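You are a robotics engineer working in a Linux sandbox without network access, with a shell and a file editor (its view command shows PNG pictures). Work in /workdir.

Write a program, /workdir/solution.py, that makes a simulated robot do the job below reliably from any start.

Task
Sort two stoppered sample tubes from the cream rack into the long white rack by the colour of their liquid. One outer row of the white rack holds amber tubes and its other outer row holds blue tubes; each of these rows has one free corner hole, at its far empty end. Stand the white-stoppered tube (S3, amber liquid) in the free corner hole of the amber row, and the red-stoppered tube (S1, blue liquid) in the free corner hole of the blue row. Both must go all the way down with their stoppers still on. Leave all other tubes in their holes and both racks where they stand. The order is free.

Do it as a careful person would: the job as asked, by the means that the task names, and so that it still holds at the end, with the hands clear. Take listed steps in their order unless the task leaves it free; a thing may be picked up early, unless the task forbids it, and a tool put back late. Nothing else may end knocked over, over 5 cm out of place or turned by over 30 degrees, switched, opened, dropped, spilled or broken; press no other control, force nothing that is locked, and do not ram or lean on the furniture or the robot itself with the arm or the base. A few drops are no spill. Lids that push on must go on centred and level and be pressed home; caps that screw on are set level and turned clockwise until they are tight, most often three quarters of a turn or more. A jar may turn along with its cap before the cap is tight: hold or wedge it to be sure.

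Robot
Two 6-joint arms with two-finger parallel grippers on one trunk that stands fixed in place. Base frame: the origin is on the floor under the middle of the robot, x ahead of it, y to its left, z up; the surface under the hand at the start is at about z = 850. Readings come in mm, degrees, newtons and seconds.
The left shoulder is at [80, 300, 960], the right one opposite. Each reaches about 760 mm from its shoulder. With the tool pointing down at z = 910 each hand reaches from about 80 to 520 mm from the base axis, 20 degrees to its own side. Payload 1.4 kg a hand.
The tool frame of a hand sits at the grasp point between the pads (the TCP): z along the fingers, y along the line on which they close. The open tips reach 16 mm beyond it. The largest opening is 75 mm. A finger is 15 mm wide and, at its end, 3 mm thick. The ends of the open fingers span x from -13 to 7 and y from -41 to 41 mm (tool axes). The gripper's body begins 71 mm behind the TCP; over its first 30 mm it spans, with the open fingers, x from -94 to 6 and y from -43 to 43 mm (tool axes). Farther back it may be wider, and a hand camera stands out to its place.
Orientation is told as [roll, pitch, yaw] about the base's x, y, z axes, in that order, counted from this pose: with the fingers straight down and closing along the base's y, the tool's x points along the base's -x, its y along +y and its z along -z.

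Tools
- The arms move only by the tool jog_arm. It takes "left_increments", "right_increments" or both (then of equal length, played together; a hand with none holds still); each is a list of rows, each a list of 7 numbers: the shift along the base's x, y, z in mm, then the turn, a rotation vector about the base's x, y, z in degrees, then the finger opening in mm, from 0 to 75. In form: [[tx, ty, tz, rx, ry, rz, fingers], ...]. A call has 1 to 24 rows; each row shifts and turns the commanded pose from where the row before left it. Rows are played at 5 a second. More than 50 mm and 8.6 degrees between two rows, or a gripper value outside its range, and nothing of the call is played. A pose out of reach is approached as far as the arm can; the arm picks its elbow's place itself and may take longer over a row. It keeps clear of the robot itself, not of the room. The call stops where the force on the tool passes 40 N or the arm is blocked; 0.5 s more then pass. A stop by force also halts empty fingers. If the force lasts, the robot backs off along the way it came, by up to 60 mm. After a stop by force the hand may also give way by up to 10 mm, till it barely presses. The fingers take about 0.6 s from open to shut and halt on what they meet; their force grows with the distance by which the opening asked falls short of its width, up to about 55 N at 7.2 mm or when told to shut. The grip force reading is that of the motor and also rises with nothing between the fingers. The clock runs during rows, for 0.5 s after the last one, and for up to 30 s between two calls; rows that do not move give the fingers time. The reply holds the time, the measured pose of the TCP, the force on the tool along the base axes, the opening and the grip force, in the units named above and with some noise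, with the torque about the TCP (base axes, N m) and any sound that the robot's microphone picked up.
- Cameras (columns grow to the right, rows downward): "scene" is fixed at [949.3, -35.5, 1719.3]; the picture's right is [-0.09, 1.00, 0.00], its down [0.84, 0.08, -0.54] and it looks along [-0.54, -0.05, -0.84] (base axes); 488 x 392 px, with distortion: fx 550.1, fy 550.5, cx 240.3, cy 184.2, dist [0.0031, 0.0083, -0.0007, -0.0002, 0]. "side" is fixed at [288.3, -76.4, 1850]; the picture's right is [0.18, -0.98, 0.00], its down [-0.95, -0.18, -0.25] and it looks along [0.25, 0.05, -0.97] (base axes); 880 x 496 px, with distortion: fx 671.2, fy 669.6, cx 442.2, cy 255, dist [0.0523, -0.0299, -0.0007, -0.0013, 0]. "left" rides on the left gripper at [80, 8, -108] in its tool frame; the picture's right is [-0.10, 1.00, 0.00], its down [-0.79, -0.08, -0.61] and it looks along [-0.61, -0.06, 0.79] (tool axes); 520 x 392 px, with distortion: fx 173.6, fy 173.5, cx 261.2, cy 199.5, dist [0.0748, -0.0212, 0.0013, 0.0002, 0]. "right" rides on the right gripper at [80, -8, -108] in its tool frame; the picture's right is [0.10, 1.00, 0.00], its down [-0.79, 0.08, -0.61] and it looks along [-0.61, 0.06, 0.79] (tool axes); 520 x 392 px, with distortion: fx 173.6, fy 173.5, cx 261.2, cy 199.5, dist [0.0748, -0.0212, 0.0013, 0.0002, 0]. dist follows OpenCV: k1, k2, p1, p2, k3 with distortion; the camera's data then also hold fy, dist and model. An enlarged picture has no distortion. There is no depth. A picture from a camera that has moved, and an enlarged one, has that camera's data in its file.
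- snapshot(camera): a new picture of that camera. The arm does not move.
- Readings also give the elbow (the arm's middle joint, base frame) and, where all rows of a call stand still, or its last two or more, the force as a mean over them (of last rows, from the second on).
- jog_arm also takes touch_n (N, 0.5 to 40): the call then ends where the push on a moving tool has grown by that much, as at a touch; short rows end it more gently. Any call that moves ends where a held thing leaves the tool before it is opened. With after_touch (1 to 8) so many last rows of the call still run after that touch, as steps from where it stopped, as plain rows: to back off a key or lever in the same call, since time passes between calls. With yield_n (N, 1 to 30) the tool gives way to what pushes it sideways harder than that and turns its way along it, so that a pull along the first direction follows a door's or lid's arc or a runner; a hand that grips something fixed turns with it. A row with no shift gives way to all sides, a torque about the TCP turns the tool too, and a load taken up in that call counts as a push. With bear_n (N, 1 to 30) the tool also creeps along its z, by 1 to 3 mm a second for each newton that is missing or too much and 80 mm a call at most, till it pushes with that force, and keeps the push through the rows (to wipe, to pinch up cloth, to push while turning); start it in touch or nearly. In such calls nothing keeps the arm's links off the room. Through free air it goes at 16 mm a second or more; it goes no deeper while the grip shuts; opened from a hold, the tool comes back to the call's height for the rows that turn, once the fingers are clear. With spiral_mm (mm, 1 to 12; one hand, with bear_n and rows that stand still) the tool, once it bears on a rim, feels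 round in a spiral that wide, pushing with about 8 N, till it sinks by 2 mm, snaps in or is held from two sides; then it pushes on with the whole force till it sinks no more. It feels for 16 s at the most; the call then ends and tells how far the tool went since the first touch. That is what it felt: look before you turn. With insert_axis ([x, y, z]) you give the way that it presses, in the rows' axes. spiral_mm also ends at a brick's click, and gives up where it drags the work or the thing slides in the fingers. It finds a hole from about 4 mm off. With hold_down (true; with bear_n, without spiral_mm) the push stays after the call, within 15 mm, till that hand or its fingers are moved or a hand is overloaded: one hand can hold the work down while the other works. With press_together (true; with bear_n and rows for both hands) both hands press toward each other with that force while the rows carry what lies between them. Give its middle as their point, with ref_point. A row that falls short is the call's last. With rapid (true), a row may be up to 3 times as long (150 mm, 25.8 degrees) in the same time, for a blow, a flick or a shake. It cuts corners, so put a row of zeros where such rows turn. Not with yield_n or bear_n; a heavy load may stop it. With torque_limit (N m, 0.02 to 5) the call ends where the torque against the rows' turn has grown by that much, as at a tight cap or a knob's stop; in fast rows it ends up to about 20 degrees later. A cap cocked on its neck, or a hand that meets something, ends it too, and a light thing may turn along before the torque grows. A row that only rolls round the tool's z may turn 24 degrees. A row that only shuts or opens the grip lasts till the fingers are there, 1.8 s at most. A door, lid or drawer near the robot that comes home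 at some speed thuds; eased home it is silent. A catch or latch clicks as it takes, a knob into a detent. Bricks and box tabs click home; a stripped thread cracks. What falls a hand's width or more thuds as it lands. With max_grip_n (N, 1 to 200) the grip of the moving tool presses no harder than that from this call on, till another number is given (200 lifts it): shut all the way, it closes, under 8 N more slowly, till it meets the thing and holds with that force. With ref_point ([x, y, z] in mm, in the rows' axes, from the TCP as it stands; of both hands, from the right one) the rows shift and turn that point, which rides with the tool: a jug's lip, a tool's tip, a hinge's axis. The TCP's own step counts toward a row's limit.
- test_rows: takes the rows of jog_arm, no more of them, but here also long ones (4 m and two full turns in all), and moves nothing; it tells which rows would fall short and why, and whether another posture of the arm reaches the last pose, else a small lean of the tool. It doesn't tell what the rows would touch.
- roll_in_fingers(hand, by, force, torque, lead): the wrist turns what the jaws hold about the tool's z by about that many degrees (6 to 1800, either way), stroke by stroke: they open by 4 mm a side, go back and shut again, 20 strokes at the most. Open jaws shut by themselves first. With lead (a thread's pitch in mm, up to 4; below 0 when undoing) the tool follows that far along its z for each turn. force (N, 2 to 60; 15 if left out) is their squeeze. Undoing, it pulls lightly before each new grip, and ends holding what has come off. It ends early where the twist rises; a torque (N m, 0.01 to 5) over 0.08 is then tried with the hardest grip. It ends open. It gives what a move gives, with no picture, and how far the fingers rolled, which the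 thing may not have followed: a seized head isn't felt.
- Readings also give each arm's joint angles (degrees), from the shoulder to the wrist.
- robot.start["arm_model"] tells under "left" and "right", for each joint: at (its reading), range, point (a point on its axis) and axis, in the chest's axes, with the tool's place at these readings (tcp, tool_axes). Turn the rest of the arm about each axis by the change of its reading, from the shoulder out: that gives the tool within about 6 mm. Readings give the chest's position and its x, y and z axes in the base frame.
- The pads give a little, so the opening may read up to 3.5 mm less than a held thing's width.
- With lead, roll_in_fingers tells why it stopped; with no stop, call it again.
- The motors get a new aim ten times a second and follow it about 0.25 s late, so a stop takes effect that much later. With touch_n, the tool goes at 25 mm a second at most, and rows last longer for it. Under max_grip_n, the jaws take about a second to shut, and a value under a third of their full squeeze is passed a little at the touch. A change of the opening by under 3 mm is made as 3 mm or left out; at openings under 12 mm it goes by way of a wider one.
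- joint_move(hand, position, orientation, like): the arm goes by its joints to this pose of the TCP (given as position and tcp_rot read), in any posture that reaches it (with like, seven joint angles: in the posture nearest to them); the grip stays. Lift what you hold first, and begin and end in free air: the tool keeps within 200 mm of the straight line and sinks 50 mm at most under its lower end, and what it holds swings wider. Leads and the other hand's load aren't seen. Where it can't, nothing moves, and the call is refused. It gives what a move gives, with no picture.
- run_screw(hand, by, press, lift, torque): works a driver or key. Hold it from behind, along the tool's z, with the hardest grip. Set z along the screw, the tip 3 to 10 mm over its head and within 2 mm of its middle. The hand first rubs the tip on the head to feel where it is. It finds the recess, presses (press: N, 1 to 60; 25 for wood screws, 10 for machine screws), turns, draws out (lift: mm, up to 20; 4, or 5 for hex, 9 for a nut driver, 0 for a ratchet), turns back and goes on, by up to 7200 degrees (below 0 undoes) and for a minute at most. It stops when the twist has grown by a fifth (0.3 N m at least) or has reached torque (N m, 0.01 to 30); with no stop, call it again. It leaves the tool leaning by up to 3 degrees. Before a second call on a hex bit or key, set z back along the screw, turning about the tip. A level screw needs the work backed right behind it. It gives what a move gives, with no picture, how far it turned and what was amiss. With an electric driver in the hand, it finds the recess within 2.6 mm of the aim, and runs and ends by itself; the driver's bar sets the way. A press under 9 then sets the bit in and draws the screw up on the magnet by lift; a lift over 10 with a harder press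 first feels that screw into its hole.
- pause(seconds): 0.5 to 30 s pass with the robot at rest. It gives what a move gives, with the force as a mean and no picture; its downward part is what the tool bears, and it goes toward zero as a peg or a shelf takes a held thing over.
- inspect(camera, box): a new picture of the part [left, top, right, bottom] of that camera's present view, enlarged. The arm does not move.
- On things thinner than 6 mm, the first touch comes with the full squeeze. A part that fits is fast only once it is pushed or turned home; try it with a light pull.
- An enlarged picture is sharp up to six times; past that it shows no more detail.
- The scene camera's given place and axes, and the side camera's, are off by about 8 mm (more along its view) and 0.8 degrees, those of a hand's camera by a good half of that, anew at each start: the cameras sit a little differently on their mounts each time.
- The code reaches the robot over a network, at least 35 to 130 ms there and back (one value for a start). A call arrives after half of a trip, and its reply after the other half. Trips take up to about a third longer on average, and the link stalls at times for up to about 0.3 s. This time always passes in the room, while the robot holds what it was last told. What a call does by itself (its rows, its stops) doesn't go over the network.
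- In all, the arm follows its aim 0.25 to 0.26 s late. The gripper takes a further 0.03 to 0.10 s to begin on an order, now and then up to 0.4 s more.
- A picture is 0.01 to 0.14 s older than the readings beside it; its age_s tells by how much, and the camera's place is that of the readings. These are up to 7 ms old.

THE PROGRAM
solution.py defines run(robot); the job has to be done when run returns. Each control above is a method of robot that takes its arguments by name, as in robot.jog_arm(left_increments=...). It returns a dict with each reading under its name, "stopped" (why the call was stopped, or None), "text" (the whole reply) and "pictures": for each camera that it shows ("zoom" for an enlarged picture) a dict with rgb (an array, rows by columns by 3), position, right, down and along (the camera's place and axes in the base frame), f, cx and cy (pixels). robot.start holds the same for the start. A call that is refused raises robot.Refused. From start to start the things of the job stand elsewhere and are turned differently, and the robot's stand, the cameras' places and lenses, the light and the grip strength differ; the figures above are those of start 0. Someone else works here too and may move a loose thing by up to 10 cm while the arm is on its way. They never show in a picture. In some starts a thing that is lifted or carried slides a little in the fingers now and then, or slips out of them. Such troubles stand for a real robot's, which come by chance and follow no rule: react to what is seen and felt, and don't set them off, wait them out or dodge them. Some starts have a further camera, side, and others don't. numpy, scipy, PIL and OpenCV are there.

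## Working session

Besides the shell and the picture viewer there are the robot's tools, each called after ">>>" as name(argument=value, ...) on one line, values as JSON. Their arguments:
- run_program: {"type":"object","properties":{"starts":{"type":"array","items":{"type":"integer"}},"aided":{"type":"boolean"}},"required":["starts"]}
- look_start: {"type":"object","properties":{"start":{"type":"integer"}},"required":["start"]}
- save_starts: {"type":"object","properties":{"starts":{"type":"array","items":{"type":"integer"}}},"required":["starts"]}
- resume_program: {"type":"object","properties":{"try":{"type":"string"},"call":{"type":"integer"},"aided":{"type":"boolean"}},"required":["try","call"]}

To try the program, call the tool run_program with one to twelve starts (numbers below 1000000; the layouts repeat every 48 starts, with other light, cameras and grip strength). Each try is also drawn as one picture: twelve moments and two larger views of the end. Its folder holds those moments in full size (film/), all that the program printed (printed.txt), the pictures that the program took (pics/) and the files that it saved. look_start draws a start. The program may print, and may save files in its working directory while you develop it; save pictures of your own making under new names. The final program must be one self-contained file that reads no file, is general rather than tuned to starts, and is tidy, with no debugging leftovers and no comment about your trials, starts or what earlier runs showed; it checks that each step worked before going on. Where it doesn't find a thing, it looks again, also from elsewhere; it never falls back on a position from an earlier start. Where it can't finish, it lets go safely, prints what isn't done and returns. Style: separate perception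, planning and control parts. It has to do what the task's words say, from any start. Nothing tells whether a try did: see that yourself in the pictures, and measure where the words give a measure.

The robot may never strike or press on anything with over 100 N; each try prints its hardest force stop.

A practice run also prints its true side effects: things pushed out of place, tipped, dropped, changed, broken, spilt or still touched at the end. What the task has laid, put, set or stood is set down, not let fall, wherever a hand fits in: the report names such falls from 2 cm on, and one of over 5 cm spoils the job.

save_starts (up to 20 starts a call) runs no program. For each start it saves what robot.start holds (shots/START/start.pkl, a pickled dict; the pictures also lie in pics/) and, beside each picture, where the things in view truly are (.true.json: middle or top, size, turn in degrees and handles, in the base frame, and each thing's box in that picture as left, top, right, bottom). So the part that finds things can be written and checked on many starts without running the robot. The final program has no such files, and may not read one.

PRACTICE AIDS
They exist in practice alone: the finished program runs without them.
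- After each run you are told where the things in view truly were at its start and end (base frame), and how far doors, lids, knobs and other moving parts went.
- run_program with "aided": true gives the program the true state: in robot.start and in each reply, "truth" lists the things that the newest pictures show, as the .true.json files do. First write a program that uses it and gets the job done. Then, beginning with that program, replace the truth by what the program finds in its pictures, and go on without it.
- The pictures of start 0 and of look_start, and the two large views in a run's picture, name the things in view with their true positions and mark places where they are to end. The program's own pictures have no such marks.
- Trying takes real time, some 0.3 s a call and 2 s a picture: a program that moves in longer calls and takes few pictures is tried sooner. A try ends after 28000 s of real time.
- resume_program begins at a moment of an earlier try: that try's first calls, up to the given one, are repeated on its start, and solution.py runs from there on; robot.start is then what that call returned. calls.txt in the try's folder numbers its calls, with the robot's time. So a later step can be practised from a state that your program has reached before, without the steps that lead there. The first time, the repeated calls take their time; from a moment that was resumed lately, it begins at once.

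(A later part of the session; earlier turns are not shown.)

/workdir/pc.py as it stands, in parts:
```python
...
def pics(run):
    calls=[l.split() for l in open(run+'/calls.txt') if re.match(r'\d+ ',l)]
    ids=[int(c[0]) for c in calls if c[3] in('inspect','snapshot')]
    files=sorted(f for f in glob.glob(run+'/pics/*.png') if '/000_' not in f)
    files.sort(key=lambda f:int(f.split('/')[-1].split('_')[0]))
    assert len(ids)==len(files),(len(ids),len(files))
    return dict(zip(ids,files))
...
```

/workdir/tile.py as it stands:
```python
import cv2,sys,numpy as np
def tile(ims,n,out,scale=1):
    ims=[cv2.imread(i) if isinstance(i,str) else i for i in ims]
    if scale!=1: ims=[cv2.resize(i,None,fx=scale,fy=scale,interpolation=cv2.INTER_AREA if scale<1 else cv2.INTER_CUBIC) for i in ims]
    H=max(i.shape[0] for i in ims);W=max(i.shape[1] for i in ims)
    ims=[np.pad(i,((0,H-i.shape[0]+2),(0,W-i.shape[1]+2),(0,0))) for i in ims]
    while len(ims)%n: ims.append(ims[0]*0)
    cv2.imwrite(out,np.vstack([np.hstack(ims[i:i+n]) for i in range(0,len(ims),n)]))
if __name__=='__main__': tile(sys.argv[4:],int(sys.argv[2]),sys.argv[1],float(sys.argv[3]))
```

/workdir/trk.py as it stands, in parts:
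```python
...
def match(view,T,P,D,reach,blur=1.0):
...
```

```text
truly, at the end (base frame, mm): sample tube middle [792.0, -255.0, 937.0], turned -125.0 degrees; white rack back row hole 15 top [792.0, -256.0, 887.0], turned -90.0 degrees; sample tube middle [725.0, -44.0, 937.0], turned -93.0 degrees; white rack front row hole 1 top [725.0, -44.0, 887.0], turned -90.0 degrees; vortex mixer mode dial middle [578.0, 553.0, 883.0], turned to 50.0 degrees (shut 0.0, open 100.0); vortex mixer speed dial middle [578.0, 498.0, 883.0], turned to 0.0 degrees (shut 0.0, open 140.0); glass test tube middle [727.0, -256.0, 937.0], turned -109.0 degrees; glass test tube middle [728.0, -243.0, 938.0], turned -108.0 degrees; glass test tube middle [726.0, -228.0, 937.0], turned -72.0 degrees; glass test tube middle [727.0, -213.0, 938.0], turned -104.0 degrees; glass test tube middle [726.0, -198.0, 937.0], turned -90.0 degrees; tube stopper middle [794.0, -255.0, 989.0], turned -125.0 degrees; glass test tube middle [727.0, -181.0, 937.0], turned -72.0 degrees; vortex mixer middle [665.0, 525.0, 893.0], turned -90.0 degrees; glass test tube middle [726.0, -163.0, 937.0], turned -90.0 degrees; controller power switch middle [637.0, -694.0, 913.0], turned to -9.0 degrees (shut -9.0, open 9.0)
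truly, parts that move: vortex mixer speed dial turns from 0 (shut) to 140 (open) degrees: 0 at the start, 0 to 0 on the way, 0 at the end; vortex mixer mode dial turns from 0 (shut) to 100 (open) degrees: 50 at the start, 50 to 50 on the way, 50 at the end; vortex mixer cup slides from 0 (shut) to 3 (open) mm: -0 at the start, -0 to -0 on the way, -0 at the end; colorimeter lid turns from 0 (shut) to 100 (open) degrees: -0 at the start, -0 to -0 on the way, -0 at the end; colorimeter filter dial turns from 0 (shut) to 110 (open) degrees: 0 at the start, 0 to 0 on the way, 0 at the end; controller power switch turns from -9 (shut) to 9 (open) degrees: -9 at the start, -9 to -9 on the way, -9 at the end
S1 (blue, red stopper) is in its hole
S3 (amber, white stopper) is in its hole

start 44: the program ran to its end; ended at 392 s after 403 calls; force stops 0; side effects: none; picture: runs/071_start44/film.png
truly, at the start (base frame, mm): sample tube middle [487.0, 117.0, 905.0], turned -90.0 degrees; white rack back row hole 15 top [697.0, -243.0, 887.0], turned -90.0 degrees; sample tube middle [487.0, 169.0, 905.0], turned -90.0 degrees; white rack front row hole 1 top [631.0, -31.0, 887.0], turned -90.0 degrees; tube stopper middle [487.0, 169.0, 957.0], turned -90.0 degrees; glass test tube middle [512.0, 142.0, 905.0], turned -90.0 degrees; tube stopper middle [487.0, 117.0, 957.0], turned -90.0 degrees; cream tube rack middle [500.0, 103.0, 881.0], turned -90.0 degrees; glass test tube middle [512.0, 91.0, 905.0], turned -90.0 degrees; glass test tube middle [633.0, -243.0, 937.0], turned -90.0 degrees; glass test tube middle [633.0, -228.0, 937.0], turned -90.0 degrees; glass test tube middle [633.0, -213.0, 937.0], turned -90.0 degrees; glass test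 tube middle [633.0, -198.0, 937.0], turned -90.0 degrees; glass test tube middle [632.0, -182.0, 937.0], turned -90.0 degrees; glass test tube middle [632.0, -167.0, 937.0], turned -90.0 degrees; blank tube middle [487.0, 39.0, 905.0], turned -90.0 degrees
truly, at the end (base frame, mm): sample tube middle [697.0, -243.0, 937.0], turned -129.0 degrees; white rack back row hole 15 top [697.0, -243.0, 887.0], turned -90.0 degrees; sample tube middle [630.0, -30.0, 937.0], turned -126.0 degrees; white rack front row hole 1 top [631.0, -31.0, 887.0], turned -90.0 degrees; glass test tube middle [633.0, -243.0, 937.0], turned -90.0 degrees; glass test tube middle [633.0, -228.0, 937.0], turned -90.0 degrees; tube stopper middle [698.0, -244.0, 989.0], turned -129.0 degrees; glass test tube middle [633.0, -213.0, 937.0], turned -90.0 degrees; glass test tube middle [633.0, -198.0, 937.0], turned -90.0 degrees; glass test tube middle [632.0, -182.0, 937.0], turned -90.0 degrees; glass test tube middle [632.0, -167.0, 937.0], turned -90.0 degrees; glass test tube middle [632.0, -152.0, 937.0], turned -90.0 degrees; vortex mixer speed dial middle [628.0, 598.0, 883.0], turned to 0.0 degrees (shut 0.0, open 140.0); vortex mixer mode dial middle [628.0, 653.0, 883.0], turned to 50.0 degrees (shut 0.0, open 100.0); controller power switch middle [687.0, -594.0, 913.0], turned to -9.0 degrees (shut -9.0, open 9.0); glass test tube middle [697.0, -136.0, 937.0], turned -90.0 degrees
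truly, parts that move: vortex mixer mode dial turns from 0 (shut) to 100 (open) degrees: 50 at the start, 50 to 50 on the way, 50 at the end; vortex mixer speed dial turns from 0 (shut) to 140 (open) degrees: 0 at the start, 0 to 0 on the way, 0 at the end; controller test button slides from 0 (shut) to 2 (open) mm: -0 at the start, -0 to -0 on the way, -0 at the end; controller reset button slides from 0 (shut) to 2 (open) mm: -0 at the start, -0 to -0 on the way, -0 at the end; controller power switch turns from -9 (shut) to 9 (open) degrees: -9 at the start, -9 to -9 on the way, -9 at the end; colorimeter power switch turns from -9 (shut) to 9 (open) degrees: -9 at the start, -9 to -9 on the way, -9 at the end; vortex mixer cup slides from 0 (shut) to 3 (open) mm: -0 at the start, -0 to -0 on the way, -0 at the end; colorimeter filter dial turns from 0 (shut) to 110 (open) degrees: 0 at the start, 0 to 0 on the way, 0 at the end
S1 (blue, red stopper) is in its hole
S3 (amber, white stopper) is in its hole

start 45: the program ran to its end; ended at 335 s after 349 calls; force stops 0; side effects: none; picture: runs/071_start45/film.png
truly, at the start (base frame, mm): sample tube middle [529.0, 254.0, 905.0], turned -90.0 degrees; white rack back row hole 15 top [739.0, -106.0, 887.0], turned -90.0 degrees; sample tube middle [529.0, 306.0, 905.0], turned -90.0 degrees; white rack front row hole 1 top [673.0, 106.0, 887.0], turned -90.0 degrees; tube stopper middle [529.0, 306.0, 957.0], turned -90.0 degrees; cream tube rack middle [542.0, 240.0, 881.0], turned -90.0 degrees; tube stopper middle [529.0, 254.0, 957.0], turned -90.0 degrees; glass test tube middle [554.0, 279.0, 905.0], turned -90.0 degrees; glass test tube middle [554.0, 228.0, 905.0], turned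 -90.0 degrees; blank tube middle [529.0, 176.0, 905.0], turned -90.0 degrees; controller power switch middle [637.0, -544.0, 913.0], turned to -9.0 degrees (shut -9.0, open 9.0); glass test tube middle [675.0, -106.0, 937.0], turned -90.0 degrees; glass test tube middle [675.0, -91.0, 937.0], turned -90.0 degrees; glass test tube middle [675.0, -76.0, 937.0], turned -90.0 degrees; glass test tube middle [675.0, -61.0, 937.0], turned -90.0 degrees; glass test tube middle [674.0, -45.0, 937.0], turned -90.0 degrees
truly, at the end (base frame, mm): sample tube middle [738.0, -106.0, 937.0], turned -115.0 degrees; white rack back row hole 15 top [739.0, -106.0, 887.0], turned -90.0 degrees; sample tube middle [674.0, 106.0, 937.0], turned -101.0 degrees; white rack front row hole 1 top [673.0, 106.0, 887.0], turned -90.0 degrees; controller power switch middle [637.0, -544.0, 913.0], turned to -9.0 degrees (shut -9.0, open 9.0); vortex mixer speed dial middle [578.0, 648.0, 883.0], turned to 0.0 degrees (shut 0.0, open 140.0); vortex mixer mode dial middle [578.0, 703.0, 883.0], turned to 50.0 degrees (shut 0.0, open 100.0); controller test button middle [635.0, -609.0, 909.0], slid to -0.0 (shut 0.0, open 2.0); vortex mixer cup middle [677.0, 675.0, 951.0], slid to -0.0 (shut 0.0, open 3.0); glass test tube middle [675.0, -106.0, 937.0], turned -90.0 degrees; vortex mixer middle [665.0, 675.0, 893.0], turned -90.0 degrees; glass test tube middle [675.0, -91.0, 937.0], turned -90.0 degrees; controller reset button middle [633.0, -654.0, 909.0], slid to -0.0 (shut 0.0, open 2.0); tube stopper middle [738.0, -106.0, 989.0], turned -115.0 degrees; glass test tube middle [675.0, -76.0, 937.0], turned -90.0 degrees; glass test tube middle [553.0, 280.0, 905.0], turned -90.0 degrees
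truly, parts that move: controller power switch turns from -9 (shut) to 9 (open) degrees: -9 at the start, -9 to -9 on the way, -9 at the end; controller test button slides from 0 (shut) to 2 (open) mm: -0 at the start, -0 to -0 on the way, -0 at the end; vortex mixer speed dial turns from 0 (shut) to 140 (open) degrees: 0 at the start, 0 to 0 on the way, 0 at the end; vortex mixer mode dial turns from 0 (shut) to 100 (open) degrees: 50 at the start, 50 to 50 on the way, 50 at the end; controller reset button slides from 0 (shut) to 2 (open) mm: -0 at the start, -0 to -0 on the way, -0 at the end; controller mode selector turns from 0 (shut) to 60 (open) degrees: 0 at the start, 0 to 0 on the way, 0 at the end; colorimeter power switch turns from -9 (shut) to 9 (open) degrees: -9 at the start, -9 to -9 on the way, -9 at the end; colorimeter filter dial turns from 0 (shut) to 110 (open) degrees: 0 at the start, 0 to 0 on the way, 0 at the end
S1 (blue, red stopper) is in its hole
S3 (amber, white stopper) is in its hole

start 47: the program ran to its end; ended at 567 s after 596 calls; force stops 0; side effects: none; picture: runs/071_start47/film.png
truly, at the start (base frame, mm): sample tube middle [437.0, 224.0, 905.0], turned -90.0 degrees; white rack back row hole 15 top [647.0, -136.0, 887.0], turned -90.0 degrees; sample tube middle [437.0, 276.0, 905.0], turned -90.0 degrees; white rack front row hole 1 top [581.0, 76.0, 887.0], turned -90.0 degrees; tube stopper middle [437.0, 276.0, 957.0], turned -90.0 degrees; glass test tube middle [462.0, 249.0, 905.0], turned -90.0 degrees; tube stopper middle [437.0, 224.0, 957.0], turned -90.0 degrees; cream tube rack middle [450.0, 210.0, 881.0], turned -90.0 degrees; glass test tube middle [462.0, 198.0, 905.0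], turned -90.0 degrees; blank tube middle [437.0, 146.0, 905.0], turned -90.0 degrees; glass test tube middle [583.0, -136.0, 937.0], turned -90.0 degrees; controller power switch middle [637.0, -394.0, 913.0], turned to -9.0 degrees (shut -9.0, open 9.0); glass test tube middle [583.0, -121.0, 937.0], turned -90.0 degrees; glass test tube middle [583.0, -106.0, 937.0], turned -90.0 degrees; glass test tube middle [583.0, -91.0, 937.0], turned -90.0 degrees; controller test button middle [635.0, -459.0, 909.0], slid to -0.0 (shut 0.0, open 2.0)
truly, at the end (base frame, mm): sample tube middle [646.0, -136.0, 937.0], turned -109.0 degrees; white rack back row hole 15 top [647.0, -136.0, 887.0], turned -90.0 degrees; sample tube middle [581.0, 77.0, 937.0], turned -83.0 degrees; white rack front row hole 1 top [581.0, 76.0, 887.0], turned -90.0 degrees; controller power switch middle [637.0, -394.0, 913.0], turned to -9.0 degrees (shut -9.0, open 9.0); controller test button middle [635.0, -459.0, 909.0], slid to -0.0 (shut 0.0, open 2.0); controller reset button middle [633.0, -504.0, 909.0], slid to -0.0 (shut 0.0, open 2.0); tube stopper middle [646.0, -135.0, 989.0], turned -109.0 degrees; glass test tube middle [583.0, -136.0, 937.0], turned -90.0 degrees; glass test tube middle [583.0, -121.0, 937.0], turned -90.0 degrees; controller mode selector middle [622.0, -589.0, 901.0], turned to 0.0 degrees (shut 0.0, open 60.0); glass test tube middle [583.0, -106.0, 937.0], turned -90.0 degrees; glass test tube middle [583.0, -91.0, 937.0], turned -90.0 degrees; glass test tube middle [582.0, -75.0, 937.0], turned -90.0 degrees; glass test tube middle [582.0, -60.0, 937.0], turned -90.0 degrees; glass test tube middle [582.0, -45.0, 937.0], turned -90.0 degrees
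truly, parts that move: controller power switch turns from -9 (shut) to 9 (open) degrees: -9 at the start, -9 to -9 on the way, -9 at the end; controller test button slides from 0 (shut) to 2 (open) mm: -0 at the start, -0 to -0 on the way, -0 at the end; controller reset button slides from 0 (shut) to 2 (open) mm: -0 at the start, -0 to -0 on the way, -0 at the end; controller mode selector turns from 0 (shut) to 60 (open) degrees: 0 at the start, 0 to 0 on the way, 0 at the end; vortex mixer speed dial turns from 0 (shut) to 140 (open) degrees: 0 at the start, 0 to 0 on the way, 0 at the end
S1 (blue, red stopper) is in its hole
S3 (amber, white stopper) is in its hole

start 20213: the program ran to its end; ended at 622 s after 591 calls; force stops 0; side effects: none; picture: runs/071_start20213/film.png
truly, at the start (base frame, mm): sample tube middle [611.0, 104.0, 905.0], turned -90.0 degrees; white rack back row hole 15 top [821.0, -256.0, 887.0], turned -90.0 degrees; sample tube middle [611.0, 156.0, 905.0], turned -90.0 degrees; white rack front row hole 1 top [755.0, -44.0, 887.0], turned -90.0 degrees; tube stopper middle [611.0, 156.0, 957.0], turned -90.0 degrees; vortex mixer speed dial middle [578.0, 498.0, 883.0], turned to 0.0 degrees (shut 0.0, open 140.0); glass test tube middle [636.0, 129.0, 905.0], turned -90.0 degrees; tube stopper middle [611.0, 104.0, 957.0], turned -90.0 degrees; cream tube rack middle [624.0, 90.0, 881.0], turned -90.0 degrees; vortex mixer mode dial middle [578.0, 553.0, 883.0], turned to 50.0 degrees (shut 0.0, open 100.0); glass test tube middle [636.0, 78.0, 905.0], turned -90.0 degrees; blank tube middle [611.0, 26.0, 905.0], turned -90.0 degrees; vortex mixer middle [665.0, 525.0, 893.0], turned -90.0 degrees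; glass test tube middle [757.0, -256.0, 937.0], turned -90.0 degrees; vortex mixer cup middle [677.0, 525.0, 951.0], slid to -0.0 (shut 0.0, open 3.0); glass test tube middle [757.0, -241.0, 937.0], turned -90.0 degrees
truly, at the end (base frame, mm): sample tube middle [821.0, -256.0, 937.0], turned -108.0 degrees; white rack back row hole 15 top [821.0, -256.0, 887.0], turned -90.0 degrees; sample tube middle [756.0, -43.0, 937.0], turned -89.0 degrees; white rack front row hole 1 top [755.0, -44.0, 887.0], turned -90.0 degrees; vortex mixer mode dial middle [578.0, 553.0, 883.0], turned to 50.0 degrees (shut 0.0, open 100.0); vortex mixer speed dial middle [578.0, 498.0, 883.0], turned to 0.0 degrees (shut 0.0, open 140.0); colorimeter filter dial middle [614.0, 684.0, 921.0], turned to 0.0 degrees (shut 0.0, open 110.0); colorimeter power switch middle [579.0, 680.0, 881.0], turned to -9.0 degrees (shut -9.0, open 9.0); vortex mixer cup middle [677.0, 525.0, 951.0], slid to -0.0 (shut 0.0, open 3.0); colorimeter read button middle [610.0, 739.0, 912.0], slid to -0.0 (shut 0.0, open 2.0); glass test tube middle [757.0, -256.0, 937.0], turned -90.0 degrees; vortex mixer middle [665.0, 525.0, 893.0], turned -90.0 degrees; glass test tube middle [757.0, -241.0, 937.0], turned -90.0 degrees; colorimeter zero button middle [610.0, 777.0, 912.0], slid to -0.0 (shut 0.0, open 2.0); glass test tube middle [757.0, -226.0, 937.0], turned -90.0 degrees; glass test tube middle [757.0, -211.0, 937.0], turned -90.0 degrees
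truly, parts that move: vortex mixer speed dial turns from 0 (shut) to 140 (open) degrees: 0 at the start, 0 to 0 on the way, 0 at the end; vortex mixer mode dial turns from 0 (shut) to 100 (open) degrees: 50 at the start, 50 to 50 on the way, 50 at the end; vortex mixer cup slides from 0 (shut) to 3 (open) mm: -0 at the start, -0 to -0 on the way, -0 at the end; colorimeter power switch turns from -9 (shut) to 9 (open) degrees: -9 at the start, -9 to -9 on the way, -9 at the end; colorimeter filter dial turns from 0 (shut) to 110 (open) degrees: 0 at the start, 0 to 0 on the way, 0 at the end; controller power switch turns from -9 (shut) to 9 (open) degrees: -9 at the start, -9 to -9 on the way, -9 at the end; colorimeter read button slides from 0 (shut) to 2 (open) mm: -0 at the start, -0 to -0 on the way, -0 at the end; controller test button slides from 0 (shut) to 2 (open) mm: -0 at the start, -0 to -0 on the way, -0 at the end
S1 (blue, red stopper) is in its hole
S3 (amber, white stopper) is in its hole

start 31337: the program ran to its end; ended at 540 s after 534 calls; force stops 0; side effects: spilled 23 ml or g; something was spilt; picture: runs/071_start31337/film.png
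truly, at the start (base frame, mm): sample tube middle [448.0, 254.0, 905.0], turned -90.0 degrees; white rack back row hole 15 top [658.0, -106.0, 887.0], turned -90.0 degrees; sample tube middle [448.0, 306.0, 905.0], turned -90.0 degrees; white rack front row hole 1 top [592.0, 106.0, 887.0], turned -90.0 degrees; tube stopper middle [448.0, 306.0, 957.0], turned -90.0 degrees; tube stopper middle [448.0, 254.0, 957.0], turned -90.0 degrees; cream tube rack middle [461.0, 240.0, 881.0], turned -90.0 degrees; glass test tube middle [473.0, 279.0, 905.0], turned -90.0 degrees; glass test tube middle [473.0, 228.0, 905.0], turned -90.0 degrees; blank tube middle [448.0, 176.0, 905.0], turned -90.0 degrees; glass test tube middle [594.0, -106.0, 937.0], turned -90.0 degrees; glass test tube middle [594.0, -91.0, 937.0], turned -90.0 degrees; glass test tube middle [594.0, -76.0, 937.0], turned -90.0 degrees; glass test tube middle [594.0, -61.0, 937.0], turned -90.0 degrees; glass test tube middle [593.0, -45.0, 937.0], turned -90.0 degrees; glass test tube middle [593.0, -30.0, 937.0], turned -90.0 degrees
truly, at the end (base frame, mm): sample tube middle [661.0, -106.0, 937.0], turned -124.0 degrees; white rack back row hole 15 top [661.0, -106.0, 887.0], turned -90.0 degrees; sample tube middle [597.0, 107.0, 937.0], turned -102.0 degrees; white rack front row hole 1 top [597.0, 107.0, 887.0], turned -90.0 degrees; controller power switch middle [687.0, -544.0, 913.0], turned to -9.0 degrees (shut -9.0, open 9.0); glass test tube middle [596.0, -106.0, 941.0], turned -108.0 degrees; vortex mixer speed dial middle [628.0, 648.0, 883.0], turned to 0.0 degrees (shut 0.0, open 140.0); tube stopper middle [660.0, -105.0, 991.0], turned -124.0 degrees; glass test tube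 middle [596.0, -93.0, 937.0], turned -72.0 degrees; vortex mixer mode dial middle [628.0, 703.0, 883.0], turned to 50.0 degrees (shut 0.0, open 100.0); glass test tube middle [471.0, 280.0, 905.0], turned -90.0 degrees; glass test tube middle [596.0, -74.0, 938.0], turned -108.0 degrees; controller test button middle [685.0, -609.0, 909.0], slid to -0.0 (shut 0.0, open 2.0); glass test tube middle [596.0, -59.0, 937.0], turned -90.0 degrees; vortex mixer cup middle [727.0, 675.0, 951.0], slid to -0.0 (shut 0.0, open 3.0); glass test tube middle [597.0, -43.0, 938.0], turned -108.0 degrees
truly, parts that move: controller power switch turns from -9 (shut) to 9 (open) degrees: -9 at the start, -9 to -9 on the way, -9 at the end; vortex mixer speed dial turns from 0 (shut) to 140 (open) degrees: 0 at the start, 0 to 0 on the way, 0 at the end; vortex mixer mode dial turns from 0 (shut) to 100 (open) degrees: 50 at the start, 50 to 50 on the way, 50 at the end; controller reset button slides from 0 (shut) to 2 (open) mm: -0 at the start, -0 to -0 on the way, -0 at the end; controller test button slides from 0 (shut) to 2 (open) mm: -0 at the start, -0 to -0 on the way, -0 at the end; vortex mixer cup slides from 0 (shut) to 3 (open) mm: -0 at the start, -0 to -0 on the way, -0 at the end; colorimeter power switch turns from -9 (shut) to 9 (open) degrees: -9 at the start, -9 to -9 on the way, -9 at the end; colorimeter filter dial turns from 0 (shut) to 110 (open) degrees: 0 at the start, 0 to 0 on the way, 0 at the end
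S1 (blue, red stopper) is in its hole
S3 (amber, white stopper) is in its hole

start 52022: the program ran to its end; ended at 381 s after 362 calls; force stops 0; side effects: none; picture: runs/071_start52022/film.png
truly, at the start (base frame, mm): sample tube middle [437.0, 161.0, 905.0], turned -90.0 degrees; white rack back row hole 15 top [647.0, -199.0, 887.0], turned -90.0 degrees; sample tube middle [437.0, 213.0, 905.0], turned -90.0 degrees; white rack front row hole 1 top [581.0, 13.0, 887.0], turned -90.0 degrees; tube stopper middle [437.0, 213.0, 957.0], turned -90.0 degrees; glass test tube middle [462.0, 186.0, 905.0], turned -90.0 degrees; tube stopper middle [437.0, 161.0, 957.0], turned -90.0 degrees; cream tube rack middle [450.0, 147.0, 881.0], turned -90.0 degrees; glass test tube middle [462.0, 135.0, 905.0], turned -90.0 degrees; glass test tube middle [583.0, -199.0, 937.0], turned -90.0 degrees; blank tube middle [437.0, 83.0, 905.0], turned -90.0 degrees; glass test tube middle [583.0, -184.0, 937.0], turned -90.0 degrees; glass test tube middle [583.0, -169.0, 937.0], turned -90.0 degrees; glass test tube middle [583.0, -154.0, 937.0], turned -90.0 degrees; glass test tube middle [582.0, -138.0, 937.0], turned -90.0 degrees; glass test tube middle [582.0, -123.0, 937.0], turned -90.0 degrees
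truly, at the end (base frame, mm): sample tube middle [647.0, -200.0, 937.0], turned -117.0 degrees; white rack back row hole 15 top [647.0, -199.0, 887.0], turned -90.0 degrees; sample tube middle [582.0, 13.0, 937.0], turned -80.0 degrees; white rack front row hole 1 top [581.0, 13.0, 887.0], turned -90.0 degrees; glass test tube middle [583.0, -199.0, 937.0], turned -90.0 degrees; tube stopper middle [648.0, -200.0, 989.0], turned -117.0 degrees; glass test tube middle [583.0, -184.0, 937.0], turned -90.0 degrees; glass test tube middle [583.0, -169.0, 937.0], turned -90.0 degrees; glass test tube middle [583.0, -154.0, 937.0], turned -90.0 degrees; glass test tube middle [582.0, -138.0, 937.0], turned -90.0 degrees; vortex mixer mode dial middle [578.0, 553.0, 883.0], turned to 50.0 degrees (shut 0.0, open 100.0); vortex mixer speed dial middle [578.0, 498.0, 883.0], turned to 0.0 degrees (shut 0.0, open 140.0); glass test tube middle [582.0, -123.0, 937.0], turned -90.0 degrees; glass test tube middle [582.0, -108.0, 937.0], turned -90.0 degrees; colorimeter filter dial middle [614.0, 684.0, 921.0], turned to 0.0 degrees (shut 0.0, open 110.0); colorimeter power switch middle [579.0, 680.0, 881.0], turned to -9.0 degrees (shut -9.0, open 9.0)
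truly, parts that move: colorimeter power switch turns from -9 (shut) to 9 (open) degrees: -9 at the start, -9 to -9 on the way, -9 at the end; colorimeter filter dial turns from 0 (shut) to 110 (open) degrees: 0 at the start, 0 to 0 on the way, 0 at the end; vortex mixer mode dial turns from 0 (shut) to 100 (open) degrees: 50 at the start, 50 to 50 on the way, 50 at the end; colorimeter read button slides from 0 (shut) to 2 (open) mm: -0 at the start, -0 to -0 on the way, -0 at the end; colorimeter zero button slides from 0 (shut) to 2 (open) mm: -0 at the start, -0 to -0 on the way, -0 at the end; vortex mixer speed dial turns from 0 (shut) to 140 (open) degrees: 0 at the start, 0 to 0 on the way, 0 at the end; block heater temperature dial turns from 0 (shut) to 110 (open) degrees: 0 at the start, 0 to 0 on the way, 0 at the end; vortex mixer cup slides from 0 (shut) to 3 (open) mm: -0 at the start, -0 to -0 on the way, -0 at the end
S1 (blue, red stopper) is in its hole
S3 (amber, white stopper) is in its hole

start 70751: the program ran to its end; ended at 357 s after 354 calls; force stops 0; side effects: none; picture: runs/071_start70751/film.png
truly, at the start (base frame, mm): sample tube middle [437.0, 224.0, 905.0], turned -90.0 degrees; white rack back row hole 15 top [647.0, -136.0, 887.0], turned -90.0 degrees; sample tube middle [437.0, 276.0, 905.0], turned -90.0 degrees; white rack front row hole 1 top [581.0, 76.0, 887.0], turned -90.0 degrees; tube stopper middle [437.0, 276.0, 957.0], turned -90.0 degrees; glass test tube middle [462.0, 249.0, 905.0], turned -90.0 degrees; tube stopper middle [437.0, 224.0, 957.0], turned -90.0 degrees; cream tube rack middle [450.0, 210.0, 881.0], turned -90.0 degrees; glass test tube middle [462.0, 198.0,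 905.0], turned -90.0 degrees; blank tube middle [437.0, 146.0, 905.0], turned -90.0 degrees; glass test tube middle [583.0, -136.0, 937.0], turned -90.0 degrees; controller power switch middle [637.0, -394.0, 913.0], turned to -9.0 degrees (shut -9.0, open 9.0); glass test tube middle [583.0, -121.0, 937.0], turned -90.0 degrees; glass test tube middle [583.0, -106.0, 937.0], turned -90.0 degrees; controller test button middle [635.0, -459.0, 909.0], slid to -0.0 (shut 0.0, open 2.0); glass test tube middle [583.0, -91.0, 937.0], turned -90.0 degrees
truly, at the end (base frame, mm): sample tube middle [646.0, -137.0, 937.0], turned -132.0 degrees; white rack back row hole 15 top [647.0, -136.0, 887.0], turned -90.0 degrees; sample tube middle [581.0, 77.0, 937.0], turned -94.0 degrees; white rack front row hole 1 top [581.0, 76.0, 887.0], turned -90.0 degrees; controller power switch middle [637.0, -394.0, 913.0], turned to -9.0 degrees (shut -9.0, open 9.0); controller test button middle [635.0, -459.0, 909.0], slid to -0.0 (shut 0.0, open 2.0); controller reset button middle [633.0, -504.0, 909.0], slid to -0.0 (shut 0.0, open 2.0); tube stopper middle [645.0, -138.0, 989.0], turned -132.0 degrees; glass test tube middle [583.0, -136.0, 937.0], turned -90.0 degrees; glass test tube middle [583.0, -121.0, 937.0], turned -90.0 degrees; glass test tube middle [583.0, -106.0, 937.0], turned -90.0 degrees; controller mode selector middle [622.0, -589.0, 901.0], turned to 0.0 degrees (shut 0.0, open 60.0); glass test tube middle [583.0, -91.0, 937.0], turned -90.0 degrees; glass test tube middle [582.0, -75.0, 937.0], turned -90.0 degrees; glass test tube middle [582.0, -60.0, 937.0], turned -90.0 degrees; glass test tube middle [582.0, -45.0, 937.0], turned -90.0 degrees
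truly, parts that move: controller power switch turns from -9 (shut) to 9 (open) degrees: -9 at the start, -9 to -9 on the way, -9 at the end; controller test button slides from 0 (shut) to 2 (open) mm: -0 at the start, -0 to -0 on the way, -0 at the end; controller reset button slides from 0 (shut) to 2 (open) mm: -0 at the start, -0 to -0 on the way, -0 at the end; red emergency stop slides from 0 (shut) to 6 (open) mm: 0 at the start, 0 to 0 on the way, 0 at the end; controller mode selector turns from 0 (shut) to 60 (open) degrees: 0 at the start, 0 to 0 on the way, 0 at the end
S1 (blue, red stopper) is in its hole
S3 (amber, white stopper) is in its hole

start 90118: the program ran to its end; ended at 350 s after 348 calls; force stops 0; side effects: none; picture: runs/071_start90118/film.png
truly, at the start (base frame, mm): sample tube middle [437.0, 146.0, 905.0], turned -90.0 degrees; white rack back row hole 15 top [647.0, -214.0, 887.0], turned -90.0 degrees; sample tube middle [437.0, 198.0, 905.0], turned -90.0 degrees; white rack front row hole 1 top [581.0, -2.0, 887.0], turned -90.0 degrees; tube stopper middle [437.0, 198.0, 957.0], turned -90.0 degrees; glass test tube middle [462.0, 171.0, 905.0], turned -90.0 degrees; tube stopper middle [437.0, 146.0, 957.0], turned -90.0 degrees; cream tube rack middle [450.0, 132.0, 881.0], turned -90.0 degrees; glass test tube middle [462.0, 120.0, 905.0], turned -90.0 degrees; glass test tube middle [583.0, -214.0, 937.0], turned -90.0 degrees; glass test tube middle [583.0, -199.0, 937.0], turned -90.0 degrees; glass test tube middle [583.0, -184.0, 937.0], turned -90.0 degrees; glass test tube middle [583.0, -169.0, 937.0], turned -90.0 degrees; blank tube middle [437.0, 68.0, 905.0], turned -90.0 degrees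; glass test tube middle [582.0, -153.0, 937.0], turned -90.0 degrees; glass test tube middle [582.0, -138.0, 937.0], turned -90.0 degrees
truly, at the end (base frame, mm): sample tube middle [646.0, -214.0, 937.0], turned -135.0 degrees; white rack back row hole 15 top [647.0, -214.0, 887.0], turned -90.0 degrees; sample tube middle [582.0, -2.0, 937.0], turned -126.0 degrees; white rack front row hole 1 top [581.0, -2.0, 887.0], turned -90.0 degrees; tube stopper middle [646.0, -213.0, 989.0], turned -135.0 degrees; glass test tube middle [583.0, -214.0, 937.0], turned -90.0 degrees; glass test tube middle [583.0, -199.0, 937.0], turned -90.0 degrees; glass test tube middle [583.0, -184.0, 937.0], turned -90.0 degrees; glass test tube middle [583.0, -169.0, 937.0], turned -90.0 degrees; glass test tube middle [582.0, -153.0, 937.0], turned -90.0 degrees; vortex mixer speed dial middle [578.0, 598.0, 883.0], turned to 0.0 degrees (shut 0.0, open 140.0); glass test tube middle [582.0, -138.0, 937.0], turned -90.0 degrees; vortex mixer mode dial middle [578.0, 653.0, 883.0], turned to 50.0 degrees (shut 0.0, open 100.0); glass test tube middle [582.0, -123.0, 937.0], turned -90.0 degrees; controller power switch middle [637.0, -594.0, 913.0], turned to -9.0 degrees (shut -9.0, open 9.0); vortex mixer cup middle [677.0, 625.0, 951.0], slid to -0.0 (shut 0.0, open 3.0)
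truly, parts that move: controller test button slides from 0 (shut) to 2 (open) mm: -0 at the start, -0 to -0 on the way, -0 at the end; vortex mixer mode dial turns from 0 (shut) to 100 (open) degrees: 50 at the start, 50 to 50 on the way, 50 at the end; controller reset button slides from 0 (shut) to 2 (open) mm: -0 at the start, -0 to -0 on the way, -0 at the end; controller power switch turns from -9 (shut) to 9 (open) degrees: -9 at the start, -9 to -9 on the way, -9 at the end; vortex mixer speed dial turns from 0 (shut) to 140 (open) degrees: 0 at the start, 0 to 0 on the way, 0 at the end; colorimeter power switch turns from -9 (shut) to 9 (open) degrees: -9 at the start, -9 to -9 on the way, -9 at the end; controller mode selector turns from 0 (shut) to 60 (open) degrees: 0 at the start, 0 to 0 on the way, 0 at the end; colorimeter filter dial turns from 0 (shut) to 110 (open) degrees: 0 at the start, 0 to 0 on the way, 0 at the end
S1 (blue, red stopper) is in its hole
S3 (amber, white stopper) is in its hole
```

```bash
cd /workdir; ls runs/071_start40 | head; ls runs/071_start40/pics | wc -l; cat pc.py; python3 - <<'E'
import cv2,numpy as np,glob
rows=[]
for s in (40,42,43,31337):
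    fs=sorted(glob.glob(f'runs/071_start{s}/film/*.png'))[2:]
    ims=[]
    for f in fs:
        im=cv2.imread(f); im=cv2.resize(im,(380,300)); cv2.putText(im,f'{s} {f.split("/")[-1]}',(5,15),0,.5,(0,255,0),2); ims.append(im)
    rows+=[np.hstack(ims[:5]),np.hstack(ims[5:10])]
cv2.imwrite('v/a.png',np.vstack(rows))
E
diff src_066/h_skills.py src/h_skills.py | grep -c .; diff src_066/g_hand.py src/g_hand.py; diff src_066/f_control.py src/f_control.py; diff src_066/b_models.py src/b_models.py
```

```text
calls.txt
film
film.png
pics
printed.txt
solution.py
582
"""tile the pictures taken at given call numbers: pc.py RUN scale cols call..."""
import sys,glob,cv2,re
from tile import tile
def pics(run):
    calls=[l.split() for l in open(run+'/calls.txt') if re.match(r'\d+ ',l)]
    ids=[int(c[0]) for c in calls if c[3] in('inspect','snapshot')]
    files=sorted(f for f in glob.glob(run+'/pics/*.png') if '/000_' not in f)
    files.sort(key=lambda f:int(f.split('/')[-1].split('_')[0]))
    assert len(ids)==len(files),(len(ids),len(files))
    return dict(zip(ids,files))
if __name__=='__main__':
    ims=[]; run=None
    for a in sys.argv[3:]:
        if not a.isdigit(): run='runs/'+a; P=pics(run); continue
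        im=cv2.imread(P[int(a)])
        if 'scene' not in P[int(a)] and 'side' not in P[int(a)]: im=im[::-1,::-1].copy()
        cv2.putText(im,a,(4,16),0,.55,(0,255,0),2); ims.append(im)
    tile(ims,int(sys.argv[2]),'v/a.png',float(sys.argv[1]))
94
44c44
<         return self.take_in(View(self.robot.snapshot(camera=self.side)["pictures"][self.side]))
---
>         return self.take_in(whole_view(self.robot, self.side))
147c147
<         """The held tube's pose in a rack's frame by these sights, if it may be this far off; None if it doesn't show."""
---
>         """The held tube's pose in a rack's frame by these sights, if it may be this far off; None if it's not seen."""
181a182,189
>     def locate_lying(self, tube, colour, doubt):
>         """The pose of a tube that lies on the table, within doubt of a guess."""
>         view = self.zoom(apply(inverse(self.camera()) @ tube, TUBE_ENDS), 6.0 + doubt)
>         tube, score = fit_lying((view, self.camera()), colour, tube, (doubt / 2, doubt, doubt))
>         if score < LYING_FIT:
>             raise Trouble(f"the {self.side} camera doesn't see the tube where it should lie")
>         return tube
> 
193c201
<         ends = [frame(end[:3, :3], (*end[:2, 3], max(end[2, 3], TRAVEL_Z))) for end in (self.command, pose)]
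---
>         ends = [self.chain.raised(end, max(TRAVEL_Z - end[2, 3], 0)) for end in (self.command, pose)]
236c244
<         """A picture of points in the rack's frame and of the holes round the slot, and the camera's pose in that frame."""
---
>         """A picture of points in the rack's frame and of the holes round the slot, and the camera's pose there."""
85c85,86
<         self.ease(height * UP, pace=2.5, spare=LEAST_SPARE)
---
>         step = difference(self.chain.raised(self.pose, height), self.pose)
>         self.ease(step[:3], step[3:], pace=2.5, spare=LEAST_SPARE)
115a116,121
> def lying(x, y, heading):
>     """The pose of a tube that lies on the table with its middle there, its stopper toward a heading (degrees)."""
>     rotation = turn(np.radians(heading) * UP) @ turn((0, np.pi / 2, 0))
>     return frame(rotation, (x, y, TABLE_Z + TUBE_RADIUS) - rotation @ TUBE_ENDS.mean(0))
> 
> 
168a175
>     points += [(x, y, -71, 2) for x in range(-94, 0, 20) for y in range(-44, 45, 22)]
170c177
<     points += [(x, camera_y + y, z, 5) for x, y, z in itertools.product((72, 86, 100), (-11, 0, 11), (-107, -120, -133))]
---
>     points += [(x, camera_y + y, z, 5) for x in (72, 86, 100) for y in (-11, 0, 11) for z in (-107, -120, -133)]
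```

View /workdir/v/a.png

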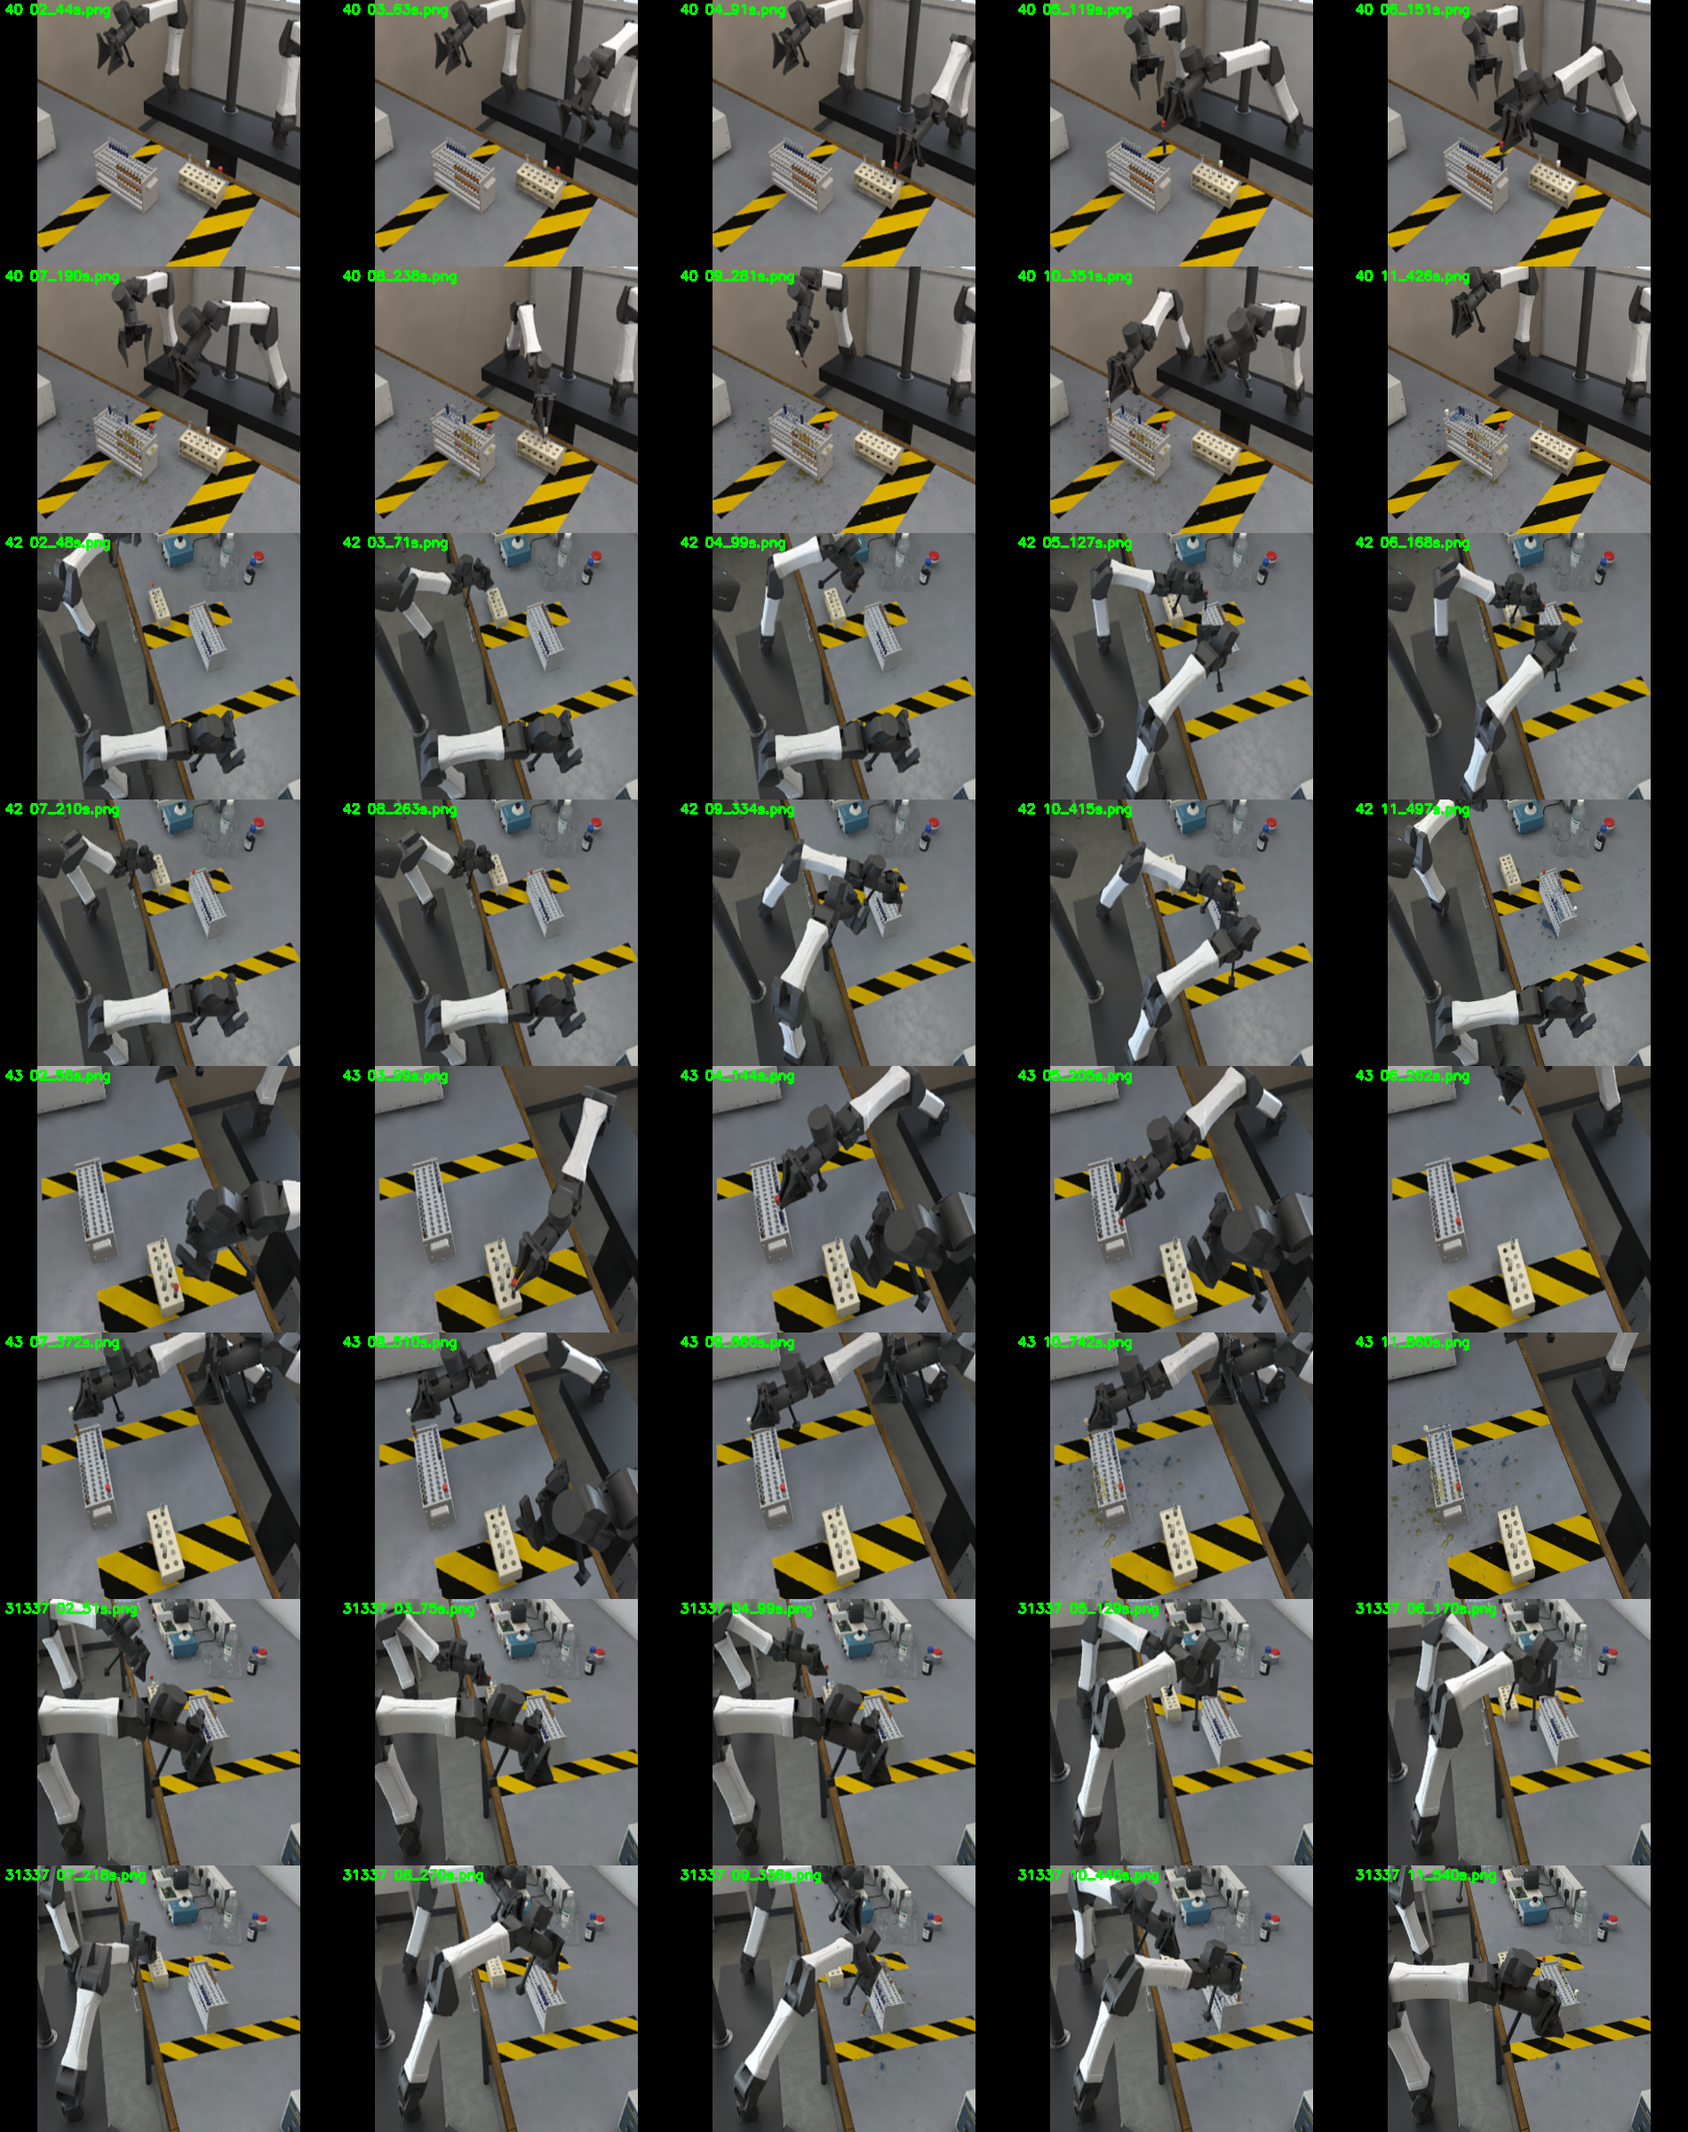

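```bash
cd /workdir; cat > t71.py <<'E'
import re,json,numpy as np,cv2,sys
from pc import pics
from tile import tile
for s,(a,b),step in ((40,(150,190),1),(42,(430,490),1),(43,(666,742),1),(31337,(270,336),1)):
    run=f'runs/071_start{s}'; P=pics(run)
    T={int(l.split()[0]):float(l.split()[1]) for l in open(run+'/calls.txt') if re.match(r'\d+ ',l)}
    ids=[i for i in P if a<=T[i]<=b]
    ims=[]
    for i in ids:
        im=cv2.imread(P[i])[::-1,::-1].copy(); im=cv2.resize(im,(208,157)); cv2.putText(im,f'{i} {T[i]:.0f}',(2,12),0,.45,(0,255,0),1); ims.append(im)
    ims=ims[:54]
    while len(ims)%9: ims.append(np.zeros_like(ims[0]))
    cv2.imwrite(f'v/s{s}.png',np.vstack([np.hstack(ims[k:k+9]) for k in range(0,len(ims),9)])); print(s,len(ids))
E
python3 t71.py; python3 -c "
import cv2,numpy as np
cv2.imwrite('v/a.png',np.vstack([cv2.imread(f'v/s{s}.png') for s in (40,31337)]));cv2.imwrite('v/b.png',np.vstack([cv2.imread(f'v/s{s}.png') for s in (42,43)]))"
```

```text
40 40
42 49
43 63
31337 47
```

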